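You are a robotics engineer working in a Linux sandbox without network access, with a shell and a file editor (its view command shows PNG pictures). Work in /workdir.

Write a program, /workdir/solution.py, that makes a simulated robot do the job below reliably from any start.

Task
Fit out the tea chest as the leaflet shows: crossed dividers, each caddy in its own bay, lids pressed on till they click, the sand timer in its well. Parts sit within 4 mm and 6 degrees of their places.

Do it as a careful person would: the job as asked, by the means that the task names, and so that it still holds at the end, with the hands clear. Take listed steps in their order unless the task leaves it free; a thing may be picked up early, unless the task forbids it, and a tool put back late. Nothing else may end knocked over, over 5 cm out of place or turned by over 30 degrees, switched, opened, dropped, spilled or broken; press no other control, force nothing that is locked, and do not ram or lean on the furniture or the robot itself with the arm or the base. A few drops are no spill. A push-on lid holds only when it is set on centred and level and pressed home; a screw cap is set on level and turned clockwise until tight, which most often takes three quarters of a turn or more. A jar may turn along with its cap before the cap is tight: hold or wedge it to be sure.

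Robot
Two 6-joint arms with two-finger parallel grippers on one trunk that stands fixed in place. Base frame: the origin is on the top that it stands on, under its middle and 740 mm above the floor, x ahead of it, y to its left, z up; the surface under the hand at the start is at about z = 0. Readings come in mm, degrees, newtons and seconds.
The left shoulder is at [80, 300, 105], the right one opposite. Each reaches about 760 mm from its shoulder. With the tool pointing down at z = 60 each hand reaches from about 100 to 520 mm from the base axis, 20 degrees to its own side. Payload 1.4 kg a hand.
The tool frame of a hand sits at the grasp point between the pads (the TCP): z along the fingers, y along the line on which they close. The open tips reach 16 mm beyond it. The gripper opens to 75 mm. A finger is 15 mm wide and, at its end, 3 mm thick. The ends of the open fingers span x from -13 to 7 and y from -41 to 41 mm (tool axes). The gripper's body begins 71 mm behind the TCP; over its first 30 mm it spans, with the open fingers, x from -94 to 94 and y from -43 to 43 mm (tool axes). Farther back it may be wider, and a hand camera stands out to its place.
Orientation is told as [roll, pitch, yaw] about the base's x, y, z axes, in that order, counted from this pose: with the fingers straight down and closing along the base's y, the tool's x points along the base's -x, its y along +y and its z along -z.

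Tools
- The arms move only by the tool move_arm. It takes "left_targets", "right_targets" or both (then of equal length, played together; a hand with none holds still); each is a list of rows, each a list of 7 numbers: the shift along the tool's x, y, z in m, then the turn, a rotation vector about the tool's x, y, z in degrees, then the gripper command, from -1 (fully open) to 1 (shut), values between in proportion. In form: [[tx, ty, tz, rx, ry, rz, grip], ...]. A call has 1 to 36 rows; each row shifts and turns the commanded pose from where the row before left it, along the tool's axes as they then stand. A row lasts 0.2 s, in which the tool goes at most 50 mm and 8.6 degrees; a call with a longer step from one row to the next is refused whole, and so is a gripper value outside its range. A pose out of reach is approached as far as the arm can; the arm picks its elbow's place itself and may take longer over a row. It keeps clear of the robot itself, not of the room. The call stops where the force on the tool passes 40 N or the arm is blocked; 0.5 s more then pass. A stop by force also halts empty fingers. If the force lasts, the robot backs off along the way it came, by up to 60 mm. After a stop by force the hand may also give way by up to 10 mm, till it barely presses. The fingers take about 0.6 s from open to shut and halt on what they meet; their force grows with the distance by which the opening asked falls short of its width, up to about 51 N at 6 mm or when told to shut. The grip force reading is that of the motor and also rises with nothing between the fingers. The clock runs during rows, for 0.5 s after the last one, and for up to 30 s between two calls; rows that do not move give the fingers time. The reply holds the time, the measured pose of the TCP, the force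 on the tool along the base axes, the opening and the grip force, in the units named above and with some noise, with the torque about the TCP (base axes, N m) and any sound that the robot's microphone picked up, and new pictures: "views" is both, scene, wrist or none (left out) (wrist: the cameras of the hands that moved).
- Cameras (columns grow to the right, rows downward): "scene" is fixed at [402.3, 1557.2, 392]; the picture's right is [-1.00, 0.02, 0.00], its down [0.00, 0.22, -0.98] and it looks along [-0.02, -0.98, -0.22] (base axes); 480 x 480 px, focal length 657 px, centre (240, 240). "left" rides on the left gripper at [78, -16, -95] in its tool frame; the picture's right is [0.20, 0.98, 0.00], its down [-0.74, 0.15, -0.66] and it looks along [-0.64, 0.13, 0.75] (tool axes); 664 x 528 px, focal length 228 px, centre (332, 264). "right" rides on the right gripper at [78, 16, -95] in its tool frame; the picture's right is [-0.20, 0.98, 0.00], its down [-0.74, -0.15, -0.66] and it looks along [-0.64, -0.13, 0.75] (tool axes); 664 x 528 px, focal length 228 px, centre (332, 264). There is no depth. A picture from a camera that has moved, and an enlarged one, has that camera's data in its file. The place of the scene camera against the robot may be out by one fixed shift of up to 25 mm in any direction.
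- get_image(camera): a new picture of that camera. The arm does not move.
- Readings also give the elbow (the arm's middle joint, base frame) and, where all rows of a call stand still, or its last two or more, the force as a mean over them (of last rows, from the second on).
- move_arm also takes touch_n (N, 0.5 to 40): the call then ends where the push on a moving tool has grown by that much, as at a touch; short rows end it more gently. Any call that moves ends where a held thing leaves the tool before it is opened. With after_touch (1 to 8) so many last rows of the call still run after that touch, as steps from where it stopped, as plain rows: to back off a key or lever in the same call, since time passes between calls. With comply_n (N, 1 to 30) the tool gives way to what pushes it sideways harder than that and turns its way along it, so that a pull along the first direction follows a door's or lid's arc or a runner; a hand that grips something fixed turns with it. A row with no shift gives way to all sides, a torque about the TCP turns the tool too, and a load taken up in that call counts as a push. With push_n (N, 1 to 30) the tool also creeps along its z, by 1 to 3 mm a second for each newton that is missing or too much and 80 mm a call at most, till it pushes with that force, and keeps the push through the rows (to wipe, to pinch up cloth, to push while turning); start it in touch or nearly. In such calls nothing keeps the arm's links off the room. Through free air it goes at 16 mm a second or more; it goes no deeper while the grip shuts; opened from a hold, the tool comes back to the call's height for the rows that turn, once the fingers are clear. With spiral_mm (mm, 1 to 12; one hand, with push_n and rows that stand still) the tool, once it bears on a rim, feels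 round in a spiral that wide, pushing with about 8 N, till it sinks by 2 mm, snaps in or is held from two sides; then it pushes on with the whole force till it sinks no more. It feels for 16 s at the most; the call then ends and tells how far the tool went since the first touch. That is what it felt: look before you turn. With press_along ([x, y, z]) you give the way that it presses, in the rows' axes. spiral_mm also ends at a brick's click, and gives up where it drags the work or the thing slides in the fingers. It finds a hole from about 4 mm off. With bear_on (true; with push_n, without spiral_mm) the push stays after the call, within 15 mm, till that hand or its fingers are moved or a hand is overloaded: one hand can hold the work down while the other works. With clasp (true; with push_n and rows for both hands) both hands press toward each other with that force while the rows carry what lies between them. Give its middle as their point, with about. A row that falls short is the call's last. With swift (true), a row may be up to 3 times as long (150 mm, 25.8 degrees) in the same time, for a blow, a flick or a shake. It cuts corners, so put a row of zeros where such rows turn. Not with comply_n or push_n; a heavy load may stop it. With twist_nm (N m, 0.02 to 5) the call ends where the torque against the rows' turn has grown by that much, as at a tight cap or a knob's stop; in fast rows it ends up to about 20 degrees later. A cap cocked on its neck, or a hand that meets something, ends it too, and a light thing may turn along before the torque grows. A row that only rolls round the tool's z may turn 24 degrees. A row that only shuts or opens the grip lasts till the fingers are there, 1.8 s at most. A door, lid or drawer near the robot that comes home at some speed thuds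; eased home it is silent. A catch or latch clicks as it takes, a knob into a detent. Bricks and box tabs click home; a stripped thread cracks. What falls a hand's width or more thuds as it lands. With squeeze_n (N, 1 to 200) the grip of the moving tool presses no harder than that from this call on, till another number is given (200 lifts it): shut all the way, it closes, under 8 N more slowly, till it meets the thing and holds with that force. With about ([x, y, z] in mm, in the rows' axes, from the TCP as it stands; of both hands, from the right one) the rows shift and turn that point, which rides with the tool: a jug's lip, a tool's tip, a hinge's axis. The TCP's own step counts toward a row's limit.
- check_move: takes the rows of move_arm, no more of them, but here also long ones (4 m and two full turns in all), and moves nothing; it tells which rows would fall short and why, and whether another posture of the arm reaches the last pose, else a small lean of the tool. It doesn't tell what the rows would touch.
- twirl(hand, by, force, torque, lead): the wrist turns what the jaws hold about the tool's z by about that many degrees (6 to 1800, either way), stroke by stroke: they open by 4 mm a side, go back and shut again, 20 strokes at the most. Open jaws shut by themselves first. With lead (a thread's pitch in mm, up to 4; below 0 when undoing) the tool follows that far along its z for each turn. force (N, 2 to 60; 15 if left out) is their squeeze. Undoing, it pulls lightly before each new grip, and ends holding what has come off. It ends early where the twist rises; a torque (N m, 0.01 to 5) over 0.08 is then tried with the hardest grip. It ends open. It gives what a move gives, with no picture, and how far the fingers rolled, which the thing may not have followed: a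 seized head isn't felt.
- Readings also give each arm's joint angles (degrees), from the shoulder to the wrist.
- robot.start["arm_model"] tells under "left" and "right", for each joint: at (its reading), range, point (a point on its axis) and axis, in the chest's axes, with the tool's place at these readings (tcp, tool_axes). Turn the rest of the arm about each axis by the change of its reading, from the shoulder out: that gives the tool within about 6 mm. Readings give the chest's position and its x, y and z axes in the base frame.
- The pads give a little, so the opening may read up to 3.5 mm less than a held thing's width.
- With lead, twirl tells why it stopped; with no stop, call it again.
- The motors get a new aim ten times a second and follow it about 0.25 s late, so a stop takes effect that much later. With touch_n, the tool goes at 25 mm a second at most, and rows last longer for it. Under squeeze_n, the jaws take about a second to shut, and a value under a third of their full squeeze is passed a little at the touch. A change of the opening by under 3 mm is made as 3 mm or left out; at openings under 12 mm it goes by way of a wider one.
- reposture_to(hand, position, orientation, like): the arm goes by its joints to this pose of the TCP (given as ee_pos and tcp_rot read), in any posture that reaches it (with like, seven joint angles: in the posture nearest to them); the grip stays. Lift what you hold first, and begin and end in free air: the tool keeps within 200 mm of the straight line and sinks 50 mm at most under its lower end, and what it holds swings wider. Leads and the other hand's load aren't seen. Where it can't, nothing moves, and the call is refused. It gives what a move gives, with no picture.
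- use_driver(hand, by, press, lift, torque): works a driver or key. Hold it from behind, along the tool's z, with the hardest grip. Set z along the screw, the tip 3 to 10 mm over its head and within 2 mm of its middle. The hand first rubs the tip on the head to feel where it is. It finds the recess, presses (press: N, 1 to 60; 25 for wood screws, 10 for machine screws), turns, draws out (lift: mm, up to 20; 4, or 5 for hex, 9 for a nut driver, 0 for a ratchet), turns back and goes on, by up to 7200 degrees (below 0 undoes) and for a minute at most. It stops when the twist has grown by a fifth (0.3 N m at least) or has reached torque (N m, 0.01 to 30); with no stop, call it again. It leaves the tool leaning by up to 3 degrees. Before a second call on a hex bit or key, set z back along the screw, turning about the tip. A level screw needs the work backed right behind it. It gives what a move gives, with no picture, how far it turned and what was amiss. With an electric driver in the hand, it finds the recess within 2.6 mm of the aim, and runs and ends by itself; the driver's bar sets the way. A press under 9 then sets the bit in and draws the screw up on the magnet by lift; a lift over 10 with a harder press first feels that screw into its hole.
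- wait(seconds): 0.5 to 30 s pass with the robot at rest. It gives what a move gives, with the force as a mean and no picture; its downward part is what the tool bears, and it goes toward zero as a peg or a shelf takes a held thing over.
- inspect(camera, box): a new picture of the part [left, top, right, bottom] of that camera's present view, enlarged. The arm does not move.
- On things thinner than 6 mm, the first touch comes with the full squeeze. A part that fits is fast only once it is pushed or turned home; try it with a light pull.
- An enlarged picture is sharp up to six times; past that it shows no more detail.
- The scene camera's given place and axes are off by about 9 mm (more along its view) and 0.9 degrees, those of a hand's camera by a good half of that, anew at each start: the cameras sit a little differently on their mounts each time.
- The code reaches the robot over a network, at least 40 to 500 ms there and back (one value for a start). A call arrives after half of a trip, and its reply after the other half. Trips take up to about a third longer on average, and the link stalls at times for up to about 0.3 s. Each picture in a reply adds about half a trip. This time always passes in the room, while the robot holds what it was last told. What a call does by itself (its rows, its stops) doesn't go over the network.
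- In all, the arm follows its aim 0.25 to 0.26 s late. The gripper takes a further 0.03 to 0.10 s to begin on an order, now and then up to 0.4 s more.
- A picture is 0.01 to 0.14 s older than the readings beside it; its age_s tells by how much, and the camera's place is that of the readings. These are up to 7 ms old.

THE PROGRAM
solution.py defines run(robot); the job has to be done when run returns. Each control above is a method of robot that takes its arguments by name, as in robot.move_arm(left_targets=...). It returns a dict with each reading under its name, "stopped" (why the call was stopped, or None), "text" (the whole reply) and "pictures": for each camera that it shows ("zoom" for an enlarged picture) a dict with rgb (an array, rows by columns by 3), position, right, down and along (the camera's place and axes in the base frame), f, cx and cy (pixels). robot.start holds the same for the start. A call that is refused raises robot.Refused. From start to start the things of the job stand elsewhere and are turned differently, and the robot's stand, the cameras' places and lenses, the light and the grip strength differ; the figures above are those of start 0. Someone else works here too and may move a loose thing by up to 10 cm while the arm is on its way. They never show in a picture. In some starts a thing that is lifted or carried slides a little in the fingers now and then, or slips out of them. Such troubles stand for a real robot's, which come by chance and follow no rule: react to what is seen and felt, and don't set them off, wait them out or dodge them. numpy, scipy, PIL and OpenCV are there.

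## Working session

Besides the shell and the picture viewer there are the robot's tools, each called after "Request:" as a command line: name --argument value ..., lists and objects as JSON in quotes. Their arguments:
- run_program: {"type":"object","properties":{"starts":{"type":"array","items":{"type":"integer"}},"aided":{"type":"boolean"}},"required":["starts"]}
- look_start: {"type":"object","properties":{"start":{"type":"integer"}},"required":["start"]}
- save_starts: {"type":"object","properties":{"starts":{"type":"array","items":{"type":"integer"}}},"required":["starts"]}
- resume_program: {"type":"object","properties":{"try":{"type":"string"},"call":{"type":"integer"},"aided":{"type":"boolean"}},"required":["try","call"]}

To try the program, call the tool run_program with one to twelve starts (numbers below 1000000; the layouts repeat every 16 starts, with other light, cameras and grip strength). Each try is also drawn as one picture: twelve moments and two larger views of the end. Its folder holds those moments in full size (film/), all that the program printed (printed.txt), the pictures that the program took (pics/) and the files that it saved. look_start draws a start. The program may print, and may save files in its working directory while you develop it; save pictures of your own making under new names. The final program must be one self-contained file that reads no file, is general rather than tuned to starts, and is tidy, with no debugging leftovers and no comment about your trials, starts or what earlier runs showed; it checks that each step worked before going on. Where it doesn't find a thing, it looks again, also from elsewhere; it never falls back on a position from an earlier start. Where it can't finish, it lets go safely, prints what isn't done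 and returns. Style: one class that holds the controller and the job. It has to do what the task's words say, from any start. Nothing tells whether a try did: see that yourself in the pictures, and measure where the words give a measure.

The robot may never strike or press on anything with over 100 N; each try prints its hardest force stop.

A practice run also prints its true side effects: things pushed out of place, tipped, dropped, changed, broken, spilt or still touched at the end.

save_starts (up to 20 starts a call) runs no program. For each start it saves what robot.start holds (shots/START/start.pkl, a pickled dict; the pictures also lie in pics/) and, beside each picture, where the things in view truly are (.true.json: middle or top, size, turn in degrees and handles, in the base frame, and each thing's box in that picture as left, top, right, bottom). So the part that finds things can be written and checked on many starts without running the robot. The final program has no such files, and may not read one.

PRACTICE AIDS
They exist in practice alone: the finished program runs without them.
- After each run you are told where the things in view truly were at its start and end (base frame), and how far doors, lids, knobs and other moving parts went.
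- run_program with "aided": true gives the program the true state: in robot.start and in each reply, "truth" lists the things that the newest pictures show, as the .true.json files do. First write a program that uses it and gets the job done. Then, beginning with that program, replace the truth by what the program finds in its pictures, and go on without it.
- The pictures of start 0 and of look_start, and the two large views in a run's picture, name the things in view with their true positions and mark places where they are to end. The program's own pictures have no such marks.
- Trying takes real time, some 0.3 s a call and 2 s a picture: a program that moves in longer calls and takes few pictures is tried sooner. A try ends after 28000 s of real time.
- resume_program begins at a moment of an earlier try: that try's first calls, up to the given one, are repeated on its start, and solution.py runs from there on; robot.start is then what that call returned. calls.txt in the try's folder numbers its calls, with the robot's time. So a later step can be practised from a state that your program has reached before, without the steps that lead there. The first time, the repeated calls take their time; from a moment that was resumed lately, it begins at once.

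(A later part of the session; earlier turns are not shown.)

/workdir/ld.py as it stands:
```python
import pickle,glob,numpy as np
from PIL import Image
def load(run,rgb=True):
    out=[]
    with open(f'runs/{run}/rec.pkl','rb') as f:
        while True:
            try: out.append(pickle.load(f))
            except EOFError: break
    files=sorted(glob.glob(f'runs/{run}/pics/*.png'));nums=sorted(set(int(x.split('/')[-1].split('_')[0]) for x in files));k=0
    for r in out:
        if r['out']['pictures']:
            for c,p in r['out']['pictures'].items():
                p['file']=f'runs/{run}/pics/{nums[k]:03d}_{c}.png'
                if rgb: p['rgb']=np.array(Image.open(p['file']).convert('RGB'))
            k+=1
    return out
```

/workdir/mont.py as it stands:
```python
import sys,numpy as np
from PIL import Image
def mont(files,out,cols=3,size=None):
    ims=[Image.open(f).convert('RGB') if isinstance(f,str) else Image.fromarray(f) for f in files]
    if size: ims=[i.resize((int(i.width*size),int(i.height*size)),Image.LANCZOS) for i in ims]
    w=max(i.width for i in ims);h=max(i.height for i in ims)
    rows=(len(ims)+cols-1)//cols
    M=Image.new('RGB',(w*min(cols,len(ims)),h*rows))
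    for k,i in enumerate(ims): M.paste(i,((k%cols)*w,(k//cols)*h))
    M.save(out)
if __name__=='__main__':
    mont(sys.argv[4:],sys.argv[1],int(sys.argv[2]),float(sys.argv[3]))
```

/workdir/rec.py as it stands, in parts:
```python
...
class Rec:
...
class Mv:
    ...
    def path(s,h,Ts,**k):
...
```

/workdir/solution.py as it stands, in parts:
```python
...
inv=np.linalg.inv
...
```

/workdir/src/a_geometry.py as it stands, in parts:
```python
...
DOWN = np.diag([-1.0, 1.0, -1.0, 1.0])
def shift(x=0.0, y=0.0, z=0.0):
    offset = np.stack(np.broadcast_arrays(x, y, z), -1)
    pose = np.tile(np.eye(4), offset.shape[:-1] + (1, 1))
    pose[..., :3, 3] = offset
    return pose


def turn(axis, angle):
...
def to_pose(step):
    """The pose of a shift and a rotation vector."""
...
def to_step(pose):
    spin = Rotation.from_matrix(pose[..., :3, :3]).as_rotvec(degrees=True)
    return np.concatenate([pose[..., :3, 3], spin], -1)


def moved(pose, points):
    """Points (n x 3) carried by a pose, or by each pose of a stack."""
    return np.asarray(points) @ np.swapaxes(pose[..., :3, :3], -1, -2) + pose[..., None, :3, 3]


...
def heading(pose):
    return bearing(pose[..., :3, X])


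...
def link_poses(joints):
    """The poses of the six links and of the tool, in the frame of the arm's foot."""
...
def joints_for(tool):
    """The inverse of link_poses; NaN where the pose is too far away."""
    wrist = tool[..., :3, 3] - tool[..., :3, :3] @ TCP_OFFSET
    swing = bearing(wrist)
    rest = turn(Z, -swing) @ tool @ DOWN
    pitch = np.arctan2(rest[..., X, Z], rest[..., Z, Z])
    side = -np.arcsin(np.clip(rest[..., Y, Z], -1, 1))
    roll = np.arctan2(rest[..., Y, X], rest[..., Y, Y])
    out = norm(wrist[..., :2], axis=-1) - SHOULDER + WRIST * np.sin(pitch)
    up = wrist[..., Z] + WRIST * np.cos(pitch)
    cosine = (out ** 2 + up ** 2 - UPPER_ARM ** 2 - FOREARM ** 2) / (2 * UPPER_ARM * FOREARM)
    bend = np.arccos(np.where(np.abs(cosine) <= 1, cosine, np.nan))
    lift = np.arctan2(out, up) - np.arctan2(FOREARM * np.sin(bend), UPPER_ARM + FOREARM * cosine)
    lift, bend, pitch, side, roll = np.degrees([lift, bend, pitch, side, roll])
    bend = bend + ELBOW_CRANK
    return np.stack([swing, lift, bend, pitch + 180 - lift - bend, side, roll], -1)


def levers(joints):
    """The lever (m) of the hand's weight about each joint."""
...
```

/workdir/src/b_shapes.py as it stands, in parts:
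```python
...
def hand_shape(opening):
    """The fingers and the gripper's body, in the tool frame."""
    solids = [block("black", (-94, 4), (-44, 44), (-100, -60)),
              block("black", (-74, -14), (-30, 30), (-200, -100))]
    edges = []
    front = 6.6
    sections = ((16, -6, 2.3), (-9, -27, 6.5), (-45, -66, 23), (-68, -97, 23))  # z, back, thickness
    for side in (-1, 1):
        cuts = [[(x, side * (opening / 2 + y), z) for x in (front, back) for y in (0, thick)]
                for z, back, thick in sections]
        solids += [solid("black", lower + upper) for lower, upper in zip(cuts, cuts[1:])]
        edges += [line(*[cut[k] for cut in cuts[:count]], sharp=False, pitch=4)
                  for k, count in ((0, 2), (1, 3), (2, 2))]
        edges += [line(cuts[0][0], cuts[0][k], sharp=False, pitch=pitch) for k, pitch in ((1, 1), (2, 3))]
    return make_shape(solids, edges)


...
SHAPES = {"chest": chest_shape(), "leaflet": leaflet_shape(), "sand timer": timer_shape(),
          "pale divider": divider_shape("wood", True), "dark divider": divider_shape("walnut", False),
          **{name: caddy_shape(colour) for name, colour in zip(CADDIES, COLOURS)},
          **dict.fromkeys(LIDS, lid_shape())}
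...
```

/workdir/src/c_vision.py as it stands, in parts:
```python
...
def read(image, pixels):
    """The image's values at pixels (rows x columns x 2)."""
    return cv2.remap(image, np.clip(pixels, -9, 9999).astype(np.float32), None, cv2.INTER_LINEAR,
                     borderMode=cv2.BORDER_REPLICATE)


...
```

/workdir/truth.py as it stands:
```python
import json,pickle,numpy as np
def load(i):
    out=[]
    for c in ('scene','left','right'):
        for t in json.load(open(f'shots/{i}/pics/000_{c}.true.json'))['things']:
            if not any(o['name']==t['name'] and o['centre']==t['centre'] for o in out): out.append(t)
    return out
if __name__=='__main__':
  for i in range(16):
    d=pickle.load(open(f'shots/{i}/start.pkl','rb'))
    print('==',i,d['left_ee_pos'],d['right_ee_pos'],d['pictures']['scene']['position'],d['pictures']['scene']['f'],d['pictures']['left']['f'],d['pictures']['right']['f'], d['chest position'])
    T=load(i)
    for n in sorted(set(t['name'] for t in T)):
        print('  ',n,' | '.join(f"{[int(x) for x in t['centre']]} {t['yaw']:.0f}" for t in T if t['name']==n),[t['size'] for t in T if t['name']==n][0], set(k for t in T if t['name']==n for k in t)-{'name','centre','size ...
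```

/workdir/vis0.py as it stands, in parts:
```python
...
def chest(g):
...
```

```bash
cd /workdir; cat e1.py; echo ------; cat e2.py; echo -----; cat t3.py; echo ----; cat t7.py; ls runs/006_start0 runs/006_start0/pics | head -80
```

```text
def run(robot):
    robot=Rec(robot);m=Mv(robot)
    c=np.array([t for t in robot.start['truth'] if t['name']=='tea chest'][0]['centre'])
    h='left' if c[1]>0 else 'right'
    oh='right' if h=='left' else 'left'
    M=inv(read(m.o,h))@campose(m.o['pictures'][h])
    rng=np.random.default_rng(0)
    az=np.degrees(np.arctan2(*(c-base(h))[1::-1]))
    m.goq(oh,np.array([0,-30,110,80,0,0.]))
    robot.tag='near';n=0
    while n<24:
        R=rot('z',az)@rot('y',-rng.uniform(0,30))@rot('x',rng.uniform(-20,20))@rot('z',rng.uniform(-110,110))@DOWN
        d=np.array([rng.uniform(-.3,.3),rng.uniform(-.6,-.4),1]);d*=rng.uniform(200,320)/np.linalg.norm(d)
        T=pose(R,c-R@(M[:3,3]+M[:3,:3]@d))
        q=ik(T,h)
        if q is None or T[2,3]<135: continue
        m.goq(h,q,views='wrist');n+=1
    robot.tag='sweep'
    for a in (-100,-70,-40,-10,20,50):
        m.goq(h,np.array([-a*SIGN[h],-30,100,85,0,0.]),views='wrist')
    robot.tag='zoom'
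    for t in robot.start['truth']:
        if t['name'] in('tea chest','divider stand','sand timer'):
            try: m.zoom(t['centre'],max(t['size'])*.7)
            except robot.Refused: pass
------
def run(robot):
    robot=Rec(robot);m=Mv(robot)
    m.goq('right',np.array([-20,-30,110,80,0,0.]))
    for a in (0,90):
        T=pose(rot('z',a)@DOWN,(300,450,120))
        m.goq('left',ik(T,'left'))
        m.zoom(T[:3,3]+(0,0,130),170)
        m.zoom(T[:3,3]+(-30*(a==0),0,55),85)
    m.g['left']=1;m.path('left',[T]*3);m.zoom(T[:3,3]+(0,0,55),85)
    m.g['left']=-1
    m.goq('left',np.array([20,-30,110,80,0,0.]))
    m.zoom((136,-17,39),50)
    for h in SIGN:
        for g in (-1,0,.84):
            m.g[h]=g;m.path(h,[m.cmd[h]]*3)
            robot.inspect(camera=h,box=[222,200,442,375])
-----
from vis0 import *
import pickle
from scipy.optimize import least_squares
np.set_printoptions(suppress=True,linewidth=200,precision=2)
V=pickle.load(open('cal.pkl','rb'))
def frames(q,h):
    F=[pose(rot('z',q[0]),base(h))]
    for T in [pose(rot('y',q[1]),(G[0],0,0)),pose(rot('y',q[2]-G[3]),(0,0,G[1])),pose(rot('y',q[3]+G[3]-180),(0,0,G[2])),pose(rot('x',q[4]),(0,0,-G[4])),pose(rot('z',q[5]))]: F.append(F[-1]@T)
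    return F
def tau(q,h):
    F=frames(q,h);ax=[2,1,1,1,0,2];ms=[(1,1.4,(0,0,132)),(2,1.0,(0,0,126)),(3,.45,(50,0,-60)),(4,.4,(0,0,0)),(5,.7,(0,0,-80))]
    return np.array([sum(np.cross(app(F[k],c)-F[j][:3,3],(0,0,-m*.00981))@F[j][:3,ax[j]] for k,m,c in ms if k>=j) for j in range(6)])
for run in ['006_start11','006_start12','006_start0','006_start13']:
    W=[v for v in V if v['run']==run and v['q'] is not None];h=W[0]['h']
    M=exp6(np.mean([log6(inv(fk(v['q'],h))@campose(v['p'])) for v in W],0))
    pq=W[0]['q']
    for v in W: v['tau']=tau(v['q'],h);v['L']=np.linalg.cholesky(inv(inv(v['A'])*.5**2+np.diag([.1]*3+[.0003]*3)**2)).T;v['dir']=np.sign(v['q']-pq);pq=v['q'];v['M']=inv(fk(v['q'],h))@campose(v['p'])
    def res(x,use,raw=False):
        out=[]
        for v in W:
            q=v['q']+x[:6]+x[16:22]*v['tau']+x[22:28]*v['dir']+x[28:34]*np.tanh(v['tau']*20)*[0,0,0,1,1,0]+x[34:40]*v['q']/100
            C=fk(q,h)@v['M']@exp6(x[6:12]*[1,1,1,.01745,.01745,.01745])
            Z=v['Z']@pose(p=(0,0,52));Z[:3,3]*=1+x[15]/100;Z=Z@pose(p=(0,0,-52))
            e=log6(inv(Z)@inv(C)@v['O']@pose(rot('z',x[14]),(x[12],x[13],0)))
            out.append(e*[1,1,1,57.3,57.3,57.3] if raw else v['L']@e)
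        if raw: return np.array(out)
        sg=np.r_[[3]*6,[5]*3,[.5]*3,.4,.4,.3,2,[1 if 'c' in use else 1e-4]*6,[1 if 'b' in use else 1e-4]*6,[1 if 'g' in use else 1e-4]*6,[2 if 's' in use else 1e-4]*6]
        return np.r_[np.concatenate(out),x/sg]
    print(run,len(W),'raw',np.sqrt((res(np.zeros(40),'',1)**2).mean(0)))
    for use in ('','c','cbg','cbgs'):
        r=least_squares(res,np.zeros(40),args=(use,),max_nfev=8);x=r.x
        print(' ',use,round(r.cost),res(x,use,1).std(0),'off',x[:6],'cam',x[6:12],'obj',x[12:16])
        if use in('c','cbgs'): print('       c',x[16:22],'b',x[22:28],'g',x[31:33],'s',x[34:])
----
# finger model from many start pictures
import pickle,os,time
exec(open('src/a_geometry.py').read()+open('src/b_shapes.py').read()+open('src/c_vision.py').read())
np.set_printoptions(suppress=True,linewidth=200,precision=2)
from mont import mont
src=open('src/b_shapes.py').read();src=src[src.index('def hand_shape'):src.index('COLOURS =')]
src=src.replace('(opening)','(opening,g)').replace('((16, -6, 2.3), (-9, -27, 6.5), (-45, -66, 23),','((16, g[0], g[1]), (-9+g[6], g[2], g[3]), (-45, -66, g[4]),').replace('opening / 2 + y','opening / 2 + y + g[5]*(y==0)*(z<10)').replace('hand_shape','hs')
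exec(src)
V=[]
for i in sorted(int(x) for x in os.listdir('shots')):
    d=pickle.load(open(f'shots/{i}/start.pkl','rb'))
    for h,s in(('left',1),('right',-1)):
        p=d['pictures'][h];v=make_view(p,table_gains([p]));v.h=h;v.o=d[h+'_opening']
        M=shift(77.8,-15.7*s,-94.6);M[:3,:3]=Rotation.from_matrix([[.203*s,-.7384,-.6432],[.9792,.153*s,.1332*s],[0,-.6568,.754]]).as_matrix();v.camera=M;v.pose=np.eye(4);V.append(v)
g=np.array([-6,2.3,-27,6.5,23,0,0.])
for it in range(4):
    A=0;b=0;t=time.time()
    for v in V:
        S=hs(v.o,g);m=v.m=match(v,S,np.eye(4),v.camera,[5,5,5,.4,.4,.4],[]);e=m.edges
        e=facing_edges(v,S,m.pose);px=pixels_of(v,e.points);ru=pixels_of(v,e.points+e.runs/2)-pixels_of(v,e.points-e.runs/2);n=np.c_[-ru[:,1],ru[:,0]]/norm(ru,axis=1,keepdims=True)
        r,st=edge_peaks(v,e,px,ru,n,3,1);r=r[:,0];w=st[:,0]/(1+r**2)
        idx=norm(moved(m.pose,S.edges[:,:3])[None]-e.points[:,None],axis=2).argmin(1)
        Jg=np.array([((pixels_of(v,moved(m.pose,hs(v.o,g+d*.001).edges[idx,:3]))-px)*n).sum(1)*1000 for d in np.eye(7)]).T*w[:,None]
        Jp=100*((pixels_of(v,moved(v.camera@to_pose(np.diag([5,5,5,.4,.4,.4])/100)@inv(v.camera),e.points))-px)*n).sum(2).T*w[:,None]
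        x=to_step(inv(v.camera)@m.pose@v.camera)/[5,5,5,.4,.4,.4]
        Jp=np.vstack([Jp,np.eye(6)*.7]);Jg=np.vstack([Jg,np.zeros((6,7))]);rr=np.r_[r*w,-x*.7]
        Jg-=Jp@np.linalg.lstsq(Jp,Jg,rcond=None)[0];A=A+Jg.T@Jg;b=b+Jg.T@rr;v.r=np.median(abs(r))
    g=g+np.linalg.solve(A+np.eye(7),b);print(g,np.mean([v.r for v in V]),np.percentile([v.m.quality for v in V],[0,10,50]),time.time()-t)
for h in('left','right'):
    x=np.array([to_step(inv(v.m.pose)@shift(*v.camera[:3,3])) for v in V if v.h==h]);print(h,x.mean(0),x.std(0))
ims=[]
for v in V[:6]:
    im=cv2.resize(np.clip(v.rgb*1.4,0,255).astype('u1')[200:380,190:480],None,fx=2,fy=2)
    for a in pixels_of(v,v.m.edges.points): cv2.circle(im,(int((a[0]-190)*2+1),int((a[1]-200)*2+1)),1,(0,255,0),-1)
    ims.append(im)
mont(ims,'v/a.png',3,.8)
runs/006_start0:
calls.txt
film
film.png
pics
printed.txt
rec.pkl
solution.py

runs/006_start0/pics:
000_left.json
000_left.png
000_right.json
000_right.png
000_scene.json
000_scene.png
002_left.json
002_left.png
004_left.json
004_left.png
005_left.json
005_left.png
007_left.json
007_left.png
008_left.json
008_left.png
010_left.json
010_left.png
011_left.json
011_left.png
013_left.json
013_left.png
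015_left.json
015_left.png
016_left.json
016_left.png
018_left.json
018_left.png
020_left.json
020_left.png
022_left.json
022_left.png
024_left.json
024_left.png
025_left.json
025_left.png
027_left.json
027_left.png
029_left.json
029_left.png
031_left.json
031_left.png
032_left.json
032_left.png
034_left.json
034_left.png
036_left.json
036_left.png
037_left.json
037_left.png
039_left.json
039_left.png
041_left.json
041_left.png
042_left.json
042_left.png
044_left.json
044_left.png
046_left.json
046_left.png
047_left.json
047_left.png
049_left.json
049_left.png
050_left.json
050_left.png
051_left.json
051_left.png
053_left.json
053_left.png
```

View /workdir/start0/pics/000_scene.png

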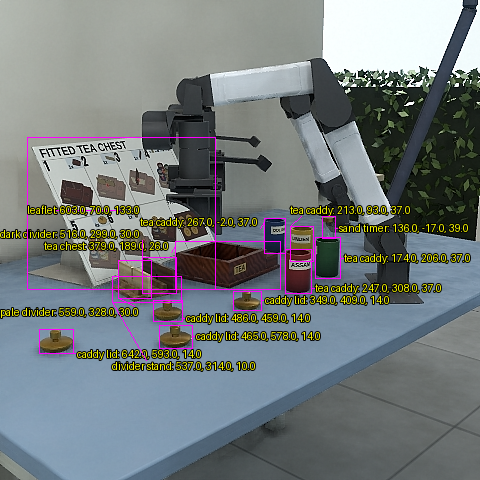

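View /workdir/start0/pics/000_left.png

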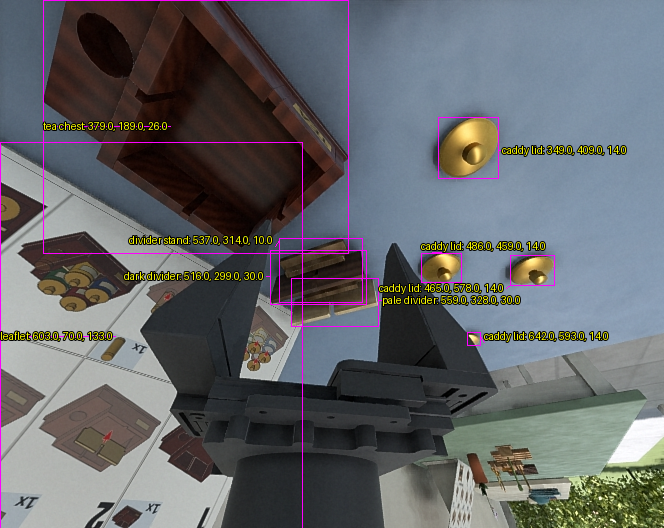

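```bash
cd /workdir; python truth.py | cut -c1-200 | grep -v '^==' | awk '{$1=$1};1' | sed 's/\[[0-9., ]*\] *$//' | head -120; ls v
```

```text
caddy lid [349, 409, 14] -52 | [642, 593, 14] 68 | [486, 459, 14] 160 | [465, 578, 14] -58 
dark divider [516, 299, 30] -56 
divider stand [537, 314, 10] -146 
leaflet [603, 70, 133] -124 
pale divider [559, 328, 30] -56 
sand timer [136, -17, 39] 28 
tea caddy [247, 308, 37] -170 | [174, 206, 37] 58 | [267, -2, 37] -145 | [213, 93, 37] 163 
tea chest [379, 189, 26] -127 
caddy lid [504, 453, 14] 75 | [749, 372, 14] 128 | [471, 127, 14] 131 | [623, 265, 14] 24 
dark divider [439, 245, 30] -46 
divider stand [457, 263, 10] -136 
leaflet [603, -39, 133] -134 
pale divider [476, 281, 30] -46 
sand timer [118, 153, 39] 44 
tea caddy [87, -155, 37] -102 | [360, 330, 37] -59 | [229, 1, 37] -47 | [325, -128, 37] -127 
tea chest [265, 173, 26] -53 
caddy lid [783, 395, 14] 69 | [768, 506, 14] 175 | [568, 237, 14] -130 | [643, 538, 14] 165 
dark divider [461, 361, 30] -70 
divider stand [485, 370, 10] -160 
leaflet [548, -22, 133] -140 
pale divider [510, 378, 30] -70 
sand timer [197, 196, 39] -73 
tea caddy [146, 263, 37] 138 | [276, -57, 37] 78 | [214, 80, 37] 104 | [103, -118, 37] -171 
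tea chest [384, 153, 26] 18 
caddy lid [155, 15, 14] 93 | [531, 1, 14] 128 | [209, 140, 14] -143 | [470, 183, 14] -44 
dark divider [425, -69, 30] 29 
divider stand [412, -46, 10] -61 
leaflet [647, -279, 133] -91 
pale divider [400, -24, 30] 29 
sand timer [362, -445, 39] -25 
tea caddy [509, -650, 37] -153 | [152, -429, 37] 26 | [448, -568, 37] -155 
tea chest [389, -246, 26] 74 
caddy lid [523, 608, 14] -165 | [258, 354, 14] -111 | [663, 383, 14] -153 | [265, 480, 14] -146 
dark divider [462, 350, 30] -77 
divider stand [488, 356, 10] -167 
leaflet [531, 18, 133] -141 
pale divider [513, 361, 30] -77 
sand timer [208, 6, 39] -143 
tea caddy [22, 153, 37] -99 | [110, 129, 37] -145 | [189, 254, 37] 154 | [122, 26, 37] -38 
tea chest [343, 177, 26] -111 
caddy lid [586, 418, 14] -76 | [653, 551, 14] 124 | [473, 238, 14] 14 | [323, 444, 14] -176 
dark divider [363, 321, 30] -48 
divider stand [382, 338, 10] -138 
leaflet [626, -31, 133] -134 
pale divider [401, 356, 30] -48 
sand timer [137, -206, 39] -72 
tea caddy [386, -151, 37] 131 | [264, 209, 37] 49 | [207, 19, 37] 49 | [128, 82, 37] 118 
tea chest [375, 97, 26] 26 
caddy lid [188, 274, 14] -113 | [582, 403, 14] 175 | [311, 427, 14] 10 | [529, 536, 14] -176 
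dark divider [469, 308, 30] -29 
divider stand [482, 331, 10] -119 
leaflet [590, 68, 133] -136 
pale divider [494, 353, 30] -29 
sand timer [241, 225, 39] -172 
tea caddy [182, 40, 37] 45 | [244, -39, 37] 124 | [271, 58, 37] -29 | [109, -46, 37] -35 
tea chest [384, 168, 26] -42 
caddy lid [788, 294, 14] 116 | [762, 392, 14] 73 | [515, 506, 14] 25 | [646, 458, 14] 45 
dark divider [421, 371, 30] -9 
divider stand [425, 397, 10] -99 
leaflet [651, -8, 133] -135 
pale divider [429, 422, 30] -9 
sand timer [304, 16, 39] -23 
tea caddy [144, -54, 37] -109 | [226, -18, 37] 139 | [190, 140, 37] 74 | [255, 64, 37] 117 
tea chest [435, 125, 26] 147 
caddy lid [607, 406, 14] 84 | [556, 326, 14] 121 | [483, 428, 14] -90 | [510, 201, 14] 51 
dark divider [391, 275, 30] -54 
divider stand [412, 290, 10] -144 
leaflet [516, -45, 133] -134 
pale divider [433, 306, 30] -54 
sand timer [63, -151, 39] 109 
tea caddy [93, 134, 37] 86 | [140, -55, 37] -83 | [204, 227, 37] 141 | [137, -186, 37] -77 
tea chest [320, 77, 26] 27 
caddy lid [510, 371, 14] 31 | [420, 440, 14] -81 | [639, 591, 14] -117 | [700, 402, 14] 76 
dark divider [421, 224, 30] -39 
divider stand [437, 244, 10] -129 
leaflet [507, -40, 133] -139 
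pale divider [454, 265, 30] -39 
sand timer [286, 101, 39] 20 
tea caddy [149, 174, 37] -89 | [382, 77, 37] -4 | [134, 65, 37] 116 
tea chest [261, 338, 26] -60 
caddy lid [80, -92, 14] 16 | [245, 110, 14] 105 | [-1, 156, 14] 153 | [316, -11, 14] -59 
dark divider [230, -98, 30] 31 
divider stand [216, -75, 10] -59 
leaflet [622, -73, 133] -43 
pale divider [203, -53, 30] 31 
sand timer [483, -181, 39] 156 
tea caddy [444, -237, 37] -126 | [357, -110, 37] 136 | [391, -496, 37] -83 | [522, -403, 37] 20 
tea chest [272, -340, 26] 105 
caddy lid [778, 351, 14] -19 | [567, 313, 14] 87 | [592, 578, 14] 123 | [672, 515, 14] 39 
dark divider [383, 365, 30] -29 
divider stand [396, 388, 10] -119 
leaflet [538, -46, 133] -135 
pale divider [408, 411, 30] -29 
sand timer [119, 166, 39] -125 
tea caddy [329, -18, 37] 42 | [241, 55, 37] 33 | [257, 303, 37] 86 | [159, -7, 37] -75 
tea chest [378, 146, 26] -41 
caddy lid [285, 145, 14] 140 | [86, 102, 14] -69 | [-14, 141, 14] -2 | [32, -149, 14] 36 
dark divider [270, 6, 30] 41 
divider stand [253, 25, 10] -49 
leaflet [638, -36, 133] -47 
pale divider [236, 44, 30] 41 
sand timer [468, -360, 39] -147 
tea caddy [514, -248, 37] -13 | [586, -436, 37] -115 | [342, -433, 37] 99 | [629, -267, 37] 57 
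tea chest [365, -134, 26] 87 
caddy lid [220, 159, 14] -90 | [327, 169, 14] 3 | [494, -68, 14] -147 | [170, -40, 14] -148 
dark divider [318, -56, 30] 4 
divider stand [316, -30, 10] -86 
leaflet [660, -312, 133] -93 
pale divider [315, -5, 30] 4 
sand timer [428, -416, 39] -26 
tea caddy [214, -494, 37] 49 | [339, -488, 37] 75 | [300, -344, 37] 172 | [545, -589, 37] 6 
tea chest [350, -206, 26] 178 
caddy lid [756, 216, 14] 35 | [659, 454, 14] 60 | [536, 409, 14] -156 | [386, 364, 14] -85 
dark divider [523, 250, 30] -53 
divider stand [544, 265, 10] -143 
leaflet [601, -19, 133] -130 
pale divider [565, 281, 30] -53 
sand timer [333, -48, 39] -172 
tea caddy [162, -193, 37] -131 | [97, 69, 37] 137 | [363, 26, 37] 120 | [166, -36, 37] 32 
tea chest [298, 200, 26] -42 
a.png
b.png
scenes0.png
scenes1.png
```

```bash
cd /workdir; cat > maps.py <<'E'
exec(open('src/a_geometry.py').read()+open('src/b_shapes.py').read())
from truth import load
from mont import mont
ims=[]
for i in range(16):
    im=np.full((330,480,3),255,'u1');s=1/3
    P=lambda p:np.int32(np.c_[240-p[:,1]*s,290-p[:,0]*s])
    k=0
    for t in load(i):
        n=t['name'];T=shift(*t['centre'][:2])@turn(Z,t['yaw'])
        if n=='tea chest':S=SHAPES['chest'];T=T@shift(-22.5);c=(120,40,20)
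        elif n=='divider stand':S=SHAPES['stand'];T=T@turn(Z,90);c=(170,140,80)
        elif n=='leaflet':S=SHAPES['leaflet'];c=(150,150,150)
        elif n=='caddy lid':S=SHAPES['lid 1'];c=(220,180,0)
        elif n=='tea caddy':S=SHAPES['red caddy'];c=(0,120,200)
        elif n=='sand timer':S=SHAPES[n];c=(220,0,220)
        else: continue
        for so in S.solids: cv2.polylines(im,[cv2.convexHull(P(moved(T,so.corners)))],True,c,1)
    for f in((60,300),(60,-300)):
        c=tuple(int(x) for x in P(np.array([f]))[0]);cv2.circle(im,c,14,(0,0,0),-1)
        for r in(450,690):cv2.circle(im,c,int(r*s),(200,230,200),1)
    cv2.circle(im,(240,290),15,(0,0,0),-1)
    cv2.putText(im,str(i),(5,25),0,.9,(0,0,0),2);cv2.rectangle(im,(0,0),(479,329),(0,0,0));ims.append(im)
mont(ims,'v/maps.png',4)
E
python maps.py
```

```text
(no output)
```

View /workdir/v/maps.png

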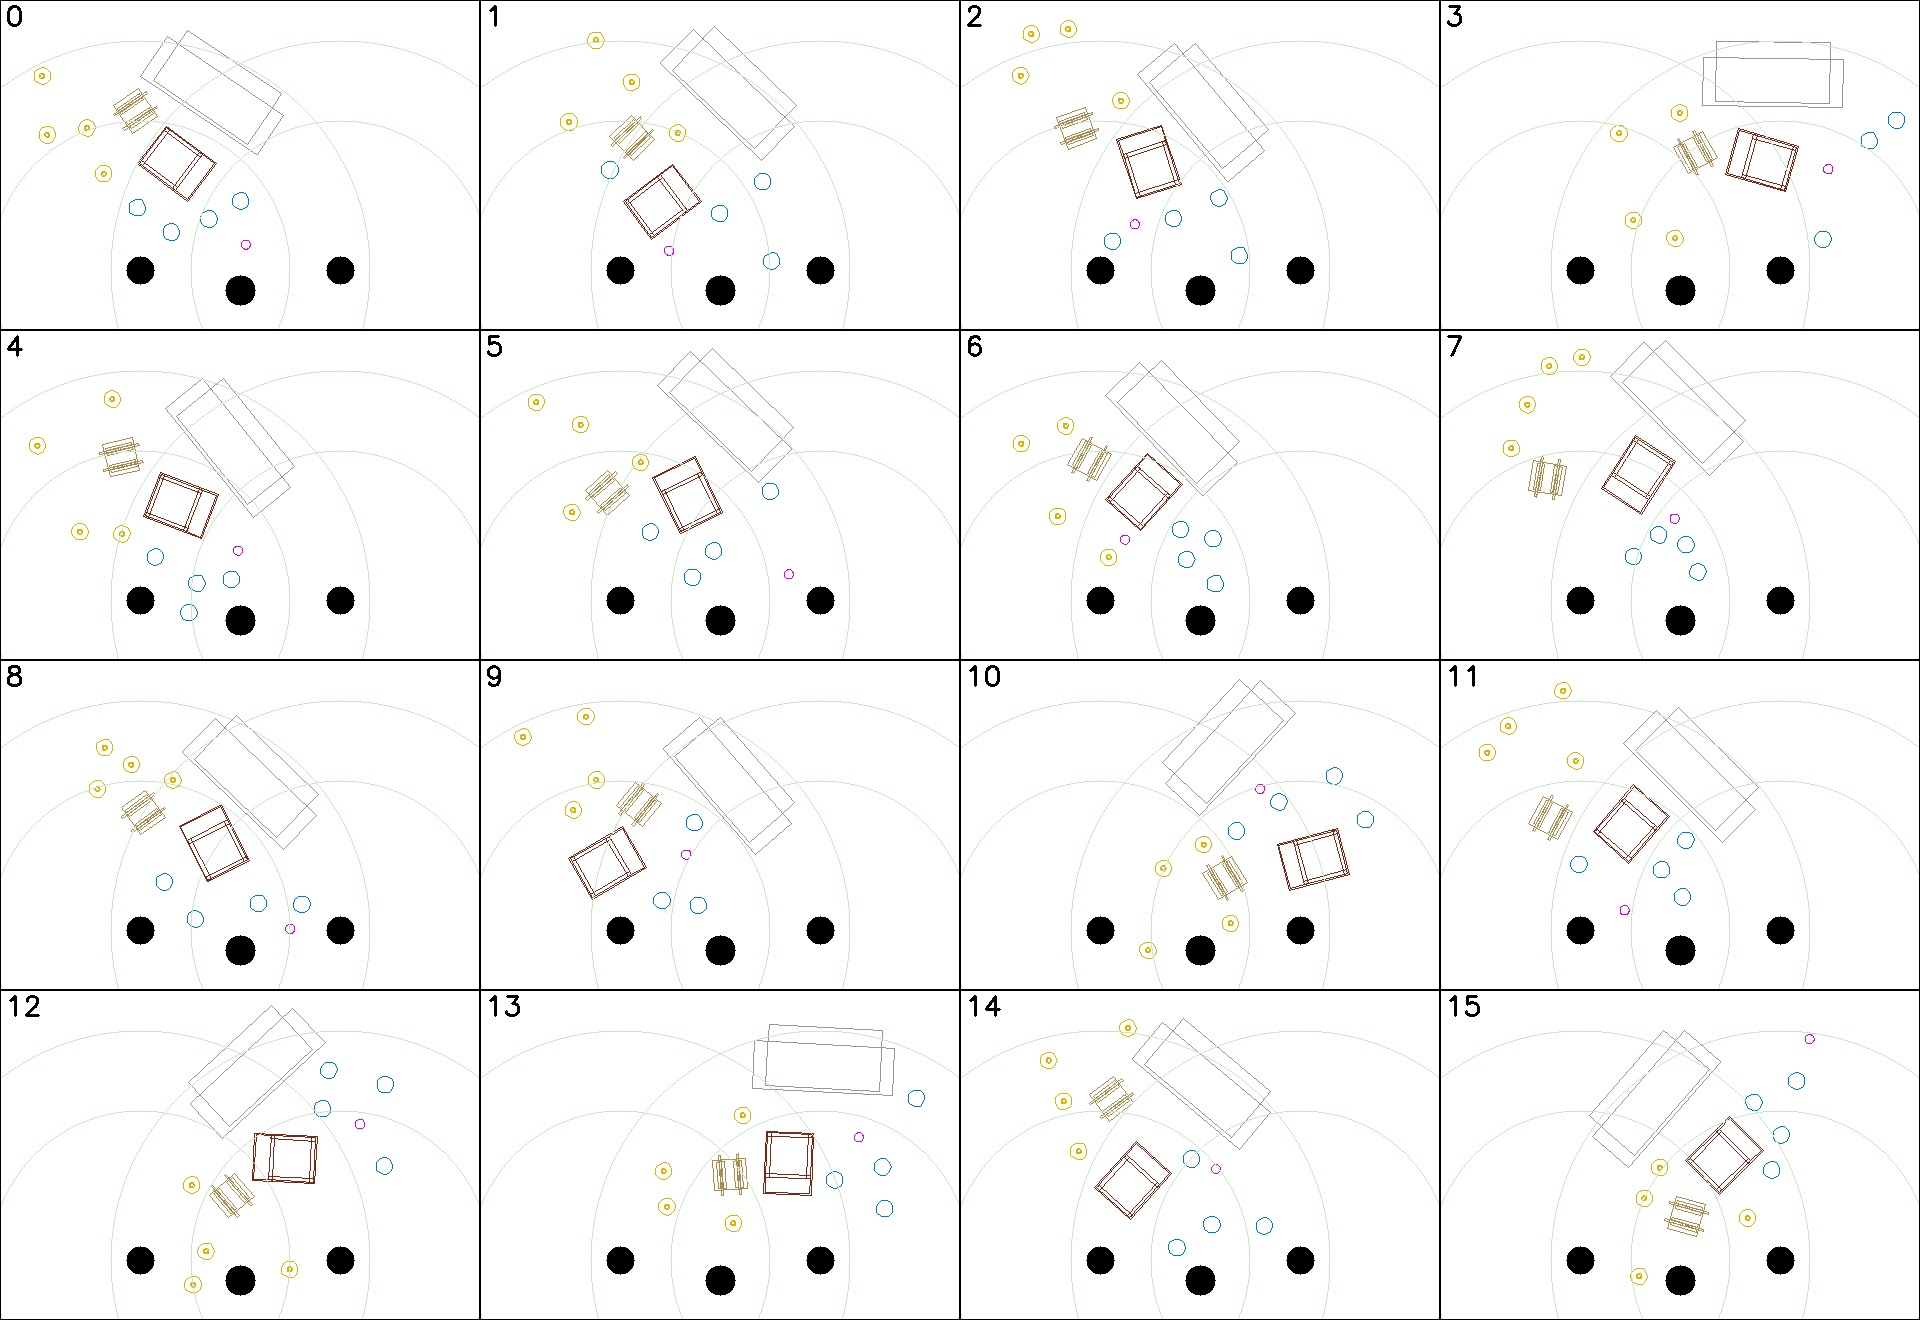

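```bash
cd /workdir; python - <<'E'
from ld import load
from mont import mont
ims=[]
for run in('006_start0','006_start12'):
    R=load(run,False)
    ims+=[p['file'] for r in R if r['tag']=='sweep' for p in r['out']['pictures'].values()]
    print([r['out']['text'] for r in R if r['tag']=='sweep'][0])
mont(ims,'v/a.png',4,.7)
E
```

```text
clock: 166.1
left_ee_pos: [31.3, 140.5, 237.8]
left_tcp_rot: [-0.5, -25.6, -99.4]
left_wrist_force: [0.5, 0.3, -0.1]
left_ft_torque: [-0.01, 0.01, 0.01]
left_opening: 75.0
left_grasp_force: 0.0
left_joint angles: [99.8, -30.0, 0.0, 100.1, 84.3, 89.7, 0.4]
left_elbow: [79.0, 410.0, 334.0]
right_ee_pos: [219.1, -300.1, 194.8]
right_tcp_rot: [0.2, -19.6, -0.6]
right_wrist_force: [0.5, 0.6, 1.7]
right_ft_torque: [0.01, -0.01, -0.03]
right_opening: 75.0
right_grasp_force: 0.1
right_joint angles: [-0.2, -29.7, 0.0, 109.7, 80.5, 89.9, 0.3]
right_elbow: [-51.0, -300.0, 334.1]
left joints allow a turn about the tool's z of: [100.0, -100.0]
chest position: [-0.0, -0.0, 105.0]
chest axes: [[1.0, 0.0, 0.0], [0.0, 1.0, 0.0], [0.0, 0.0, 1.0]]
clock: 167.7
left_ee_pos: [222.0, 298.9, 194.4]
left_tcp_rot: [-0.3, -20.3, 0.3]
left_wrist_force: [0.4, -0.3, 1.4]
left_ft_torque: [-0.02, -0.01, -0.01]
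left_opening: 75.0
left_grasp_force: 0.1
left_joint angles: [0.1, -29.8, 0.0, 110.0, 79.5, 89.9, 0.4]
left_elbow: [-51.2, 299.9, 333.8]
right_ee_pos: [34.7, -137.8, 239.6]
right_tcp_rot: [-0.3, -26.5, 100.5]
right_wrist_force: [0.9, -0.6, 0.2]
right_ft_torque: [0.05, -0.03, -0.01]
right_opening: 75.0
right_grasp_force: 0.1
right_joint angles: [98.8, -30.2, 0.0, 99.9, 83.8, 89.6, -1.6]
right_elbow: [76.9, -411.2, 333.1]
right joints allow a turn about the tool's z of: [100.0, -100.0]
chest position: [0.0, -0.1, 104.9]
chest axes: [[1.0, 0.0, 0.0], [0.0, 1.0, 0.0], [0.0, 0.0, 1.0]]
```

View /workdir/v/a.png

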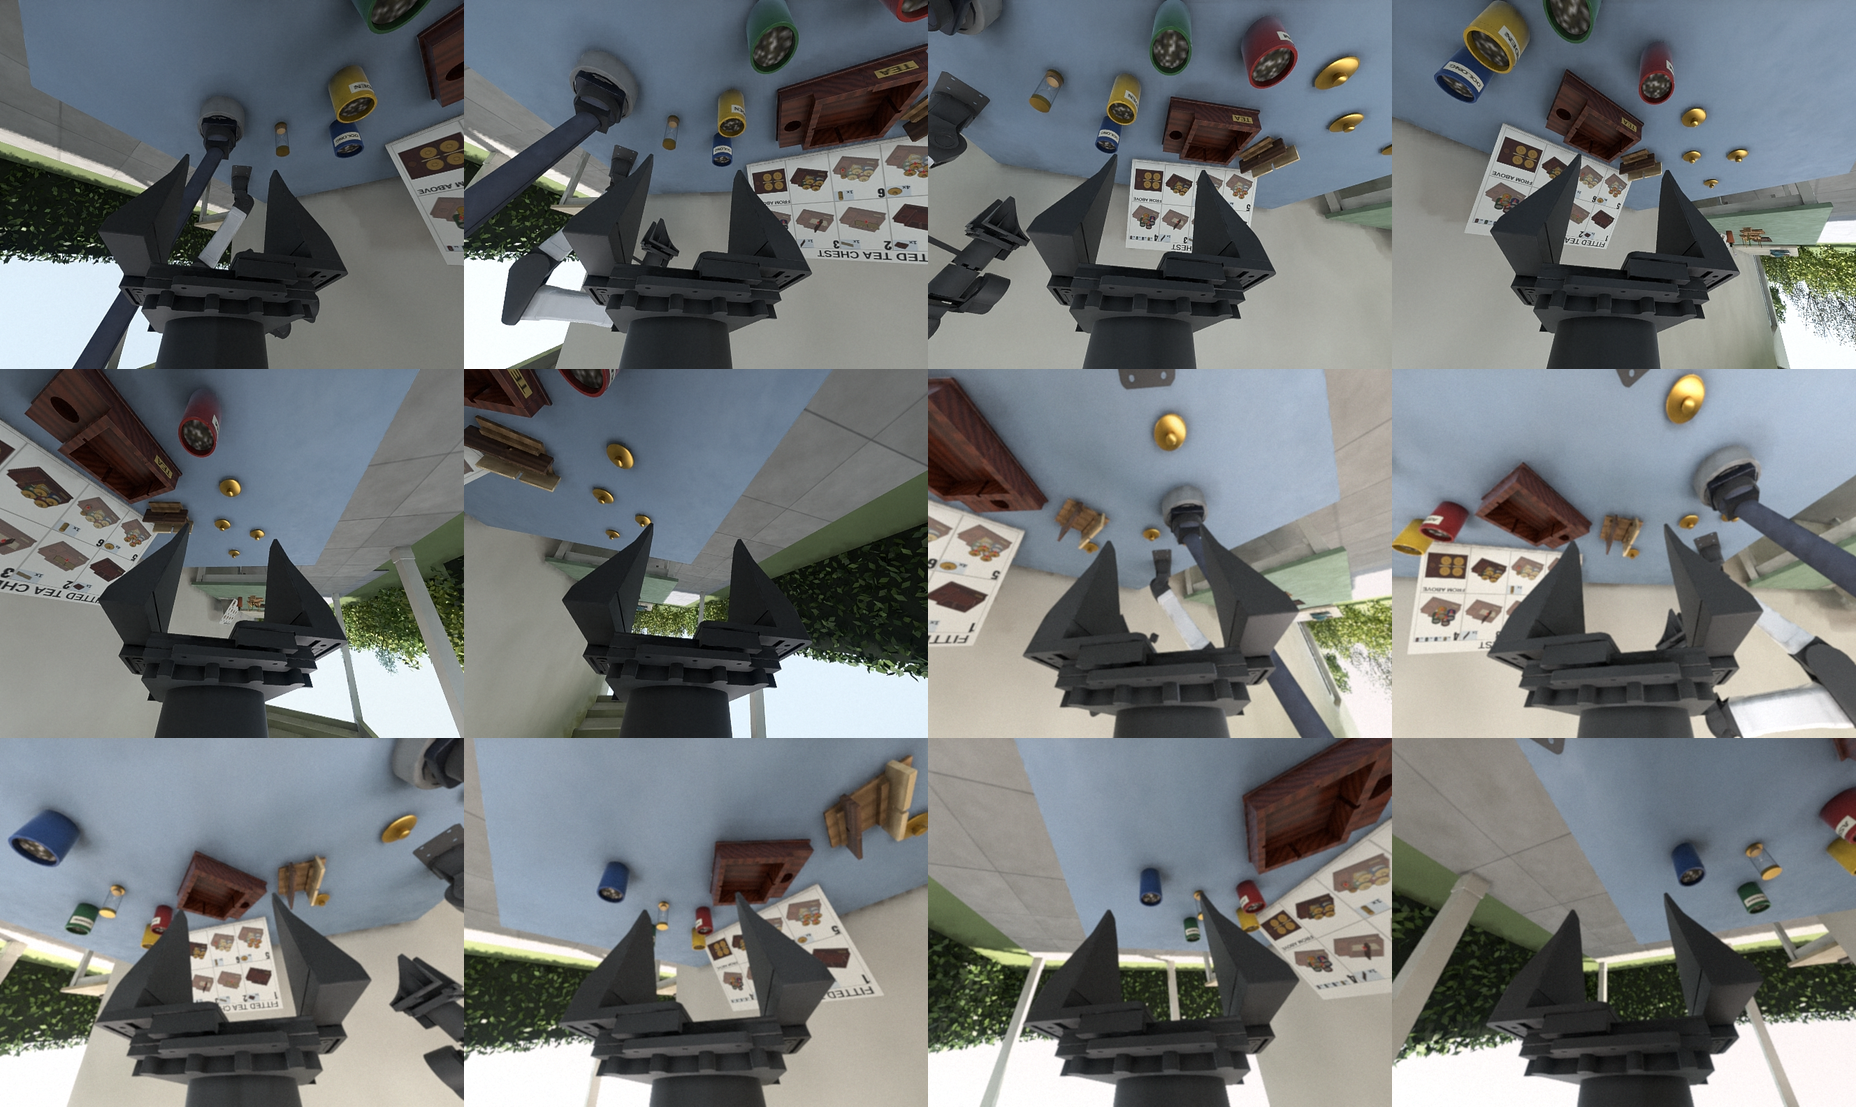

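```bash
cd /workdir; python - <<'E'
import re
s=open('src/b_shapes.py').read()
s=s.replace("((16, -6, 2.3), (-9, -27, 6.5), (-45, -66, 23), (-68, -97, 23))  # z, back, thickness","((16, -5.1, (0, 2.8)), (-10.9, -27.8, (0.4, 7.6)),  # z, back edge, faces\n                (-45, -66, (0.4, 21.8)), (-68, -97, (0.4, 23)))")
s=s.replace("for y in (0, thick)]\n                for z, back, thick in sections]","for y in faces]\n                for z, back, faces in sections]")
open('src/b_shapes.py','w').write(s)
s=open('src/a_geometry.py').read()
s=s.replace("NaN where the pose is too far away","the elbow is straight where the pose is too far away").replace("    bend = np.arccos(np.where(np.abs(cosine) <= 1, cosine, np.nan))\n","    bend = np.arccos(np.clip(cosine, -1, 1))\n")
open('src/a_geometry.py','w').write(s)
E
cat > src/d_fitter.py <<'E'
# ---------------------------------------------------------------------------- the job

JOINT_RANGE = np.array([[-140, -85, 22, -86, -86, -116], [140, 115, 170, 86, 86, 116]])
JOINT_LAG = np.array([0.1, 0.35, 0.1, 0.3, 0.4, 0.4])
LOOKOUT = np.array([0.0, -30, 100, 85, 0, 0])
# Rows: the joints' offsets, their sag per metre of lever, their play; the foot's and the tool's place.
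USUAL_ERRORS = np.array([[0] * 6, [0] * 6, [-0.15, -0.02, 0, -0.01, -0.07, -0.08], [0] * 6, [0] * 6])
ERROR_SPREAD = np.array([[1, 1, 1, 4, 2.5, 2.5], [0.01, 2, 2, 2, 2, 2], [0.1] * 6,
                         [20, 20, 20, 0.5, 0.5, 0.01], [2, 2, 2, 0.3, 0.3, 0.3]])
CAMERA_DOUBT = (0.3, 0.3, 0.3, 0.08, 0.08, 0.08)


class Setback(Exception):
    """A step did not work out."""


def make_arm(start, name):
    inward = 1 if name == "right" else -1
    mount = shift(79, 16 * inward, -95)
    mount[:3, :3] = Rotation.from_matrix([[-0.203 * inward, -0.7384, -0.6432],
                                          [0.9792, -0.153 * inward, -0.1332 * inward],
                                          [0, -0.6568, 0.754]]).as_matrix()
    arm = SimpleNamespace(name=name, inward=inward, mount=mount, errors=USUAL_ERRORS, gap=75.0,
                          foot=shift(*start["chest position"]) @ shift(60, -300 * inward),
                          way=np.zeros(6), gains=None)
    arm.home = arm.aim = arm.joints = read_joints(arm, start)
    return arm


def read_joints(arm, reply):
    pose = shift(*reply[f"{arm.name}_ee_pos"])
    pose[:3, :3] = Rotation.from_euler("xyz", reply[f"{arm.name}_tcp_rot"], degrees=True).as_matrix()
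    return joints_for(inv(arm.foot) @ pose @ DOWN)


def tool_at(arm, joints, way=0.0):
    """Where the tool truly is at these readings, after the joints last turned that way."""
    offsets, sag, play, foot, tool = arm.errors
    true_joints = joints + offsets + sag * levers(joints) + play * way
    return arm.foot @ to_pose(foot) @ link_poses(true_joints)[-1] @ to_pose(tool)


def joints_at(arm, tool):
    """The inverse of tool_at."""
    offsets, sag, _, foot, own = arm.errors
    joints = joints_for(inv(arm.foot @ to_pose(foot)) @ tool @ inv(to_pose(own))) - offsets
    return joints - sag * levers(joints - sag * levers(joints))


def room(joints):
    """How far the joints are from the ends of their ranges."""
    return np.minimum(joints - JOINT_RANGE[0], JOINT_RANGE[1] - joints).min(-1)


def in_steps(postures, length=35.0, angle=7.0):
    """The way through the postures, in steps of the tool that are about that long at most."""
    steps = []
    for start, end in zip(postures, postures[1:]):
        poses = link_poses(np.linspace(start, end, 11))[-1]
        size = norm(to_step(inv(poses[:-1]) @ poses[1:]).reshape(-1, 2, 3), axis=2) / (length, angle)
        steps += list(np.linspace(start, end, 2 + int(10 * size.max()))[1:])
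    return np.array(steps)


def upright(pose):
    return shift(*pose[:3, 3]) @ turn(Z, heading(pose))


class TeaChestFitter:
    """Does the job with the arm that is nearer to the chest."""

    def __init__(self, robot):
        self.robot, self.reply = robot, robot.start
        self.arms = [make_arm(robot.start, name) for name in ("left", "right")]
        self.arm = self.arms[0]
        self.places = {}
        self.random = np.random.default_rng(0)

    # ------------------------------------------------------------------------ moving

    def tool(self):
        return tool_at(self.arm, self.arm.joints, self.arm.way)

    def send(self, aims, **options):
        """Plays one row for each aim of the joints. Tells whether all of them ran."""
        arm = self.arm
        for first in range(0, len(aims), 36):
            part = np.vstack([arm.aim, *aims[first:first + 36]])
            poses = link_poses(part)[-1]
            steps = to_step(inv(poses[:-1]) @ poses[1:]) / (1000, 1000, 1000, 1, 1, 1)
            rows = [[*step, 1 - float(arm.gap) / 37.5] for step in steps.tolist()]
            self.reply = self.robot.move_arm(**{f"{arm.name}_targets": rows}, **options)
            arm.aim, arm.joints = part[-1], read_joints(arm, self.reply)
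            for change in np.diff(part, axis=0):
                arm.way = np.clip(arm.way + change / JOINT_LAG, -1, 1)
            if self.reply["stopped"]:
                arm.aim = arm.joints
                return False
        return True

    def swing(self, *postures):
        if not self.send([*in_steps([self.arm.aim, *postures]), postures[-1]]):
            raise Setback("the arm was stopped on its way")

    def snap(self):
        arm = self.arm
        return self.robot.get_image(camera=arm.name)["pictures"][arm.name], arm.joints, arm.way

    def run(self):
        for self.arm in self.arms:
            self.swing(LOOKOUT)
        for self.arm in self.arms:
            for swing in (-45, -15, 15, 45, 75, 105):
                self.swing(LOOKOUT + (swing * self.arm.inward, 0, 0, 0, 0, 0))
                self.snap()
            self.swing(LOOKOUT)
        print(self.robot.check_move(right_targets=[[0.01, 0, 0, 0, 0, 0, -1]]))
        print(self.robot.check_move(right_targets=[[0, 0, -.4, 0, 0, 0, -1]]))
        import os; print(os.getcwd(), os.path.exists('/workdir/src/d_fitter.py'), os.listdir('.'))


def run(robot):
    TeaChestFitter(robot).run()
E
cat > build.py <<'E'
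import sys,glob
s='\n\n'.join(open(f).read().rstrip('\n')+'\n' for f in sorted(glob.glob('src/*.py')))
open('fit.py','w').write(s)
for f in sys.argv[1:]: s+='\n\n'+(open(f).read() if f.endswith('.py') else f)
open('solution.py','w').write(s)
E
head -13 rec.py | sed '$d' > dev0.py; cat >> dev0.py <<'E'
def run(robot):
    TeaChestFitter(Rec(robot)).run()
E
tail -8 dev0.py; python build.py dev0.py
```

```text
        o=dict(o);o['pictures']={c:{a:b for a,b in p.items() if a!='rgb'} for c,p in o.get('pictures',{}).items()}
        pickle.dump(dict(n=s.n,name=name,args=k,out=o,tag=s.tag),s.f);s.f.flush();s.n+=1
    def __getattr__(s,name):
        def f(**k):
            o=getattr(s.r,name)(**k);s.put(name,k,o);return o
        return f
def run(robot):
    TeaChestFitter(Rec(robot)).run()
```

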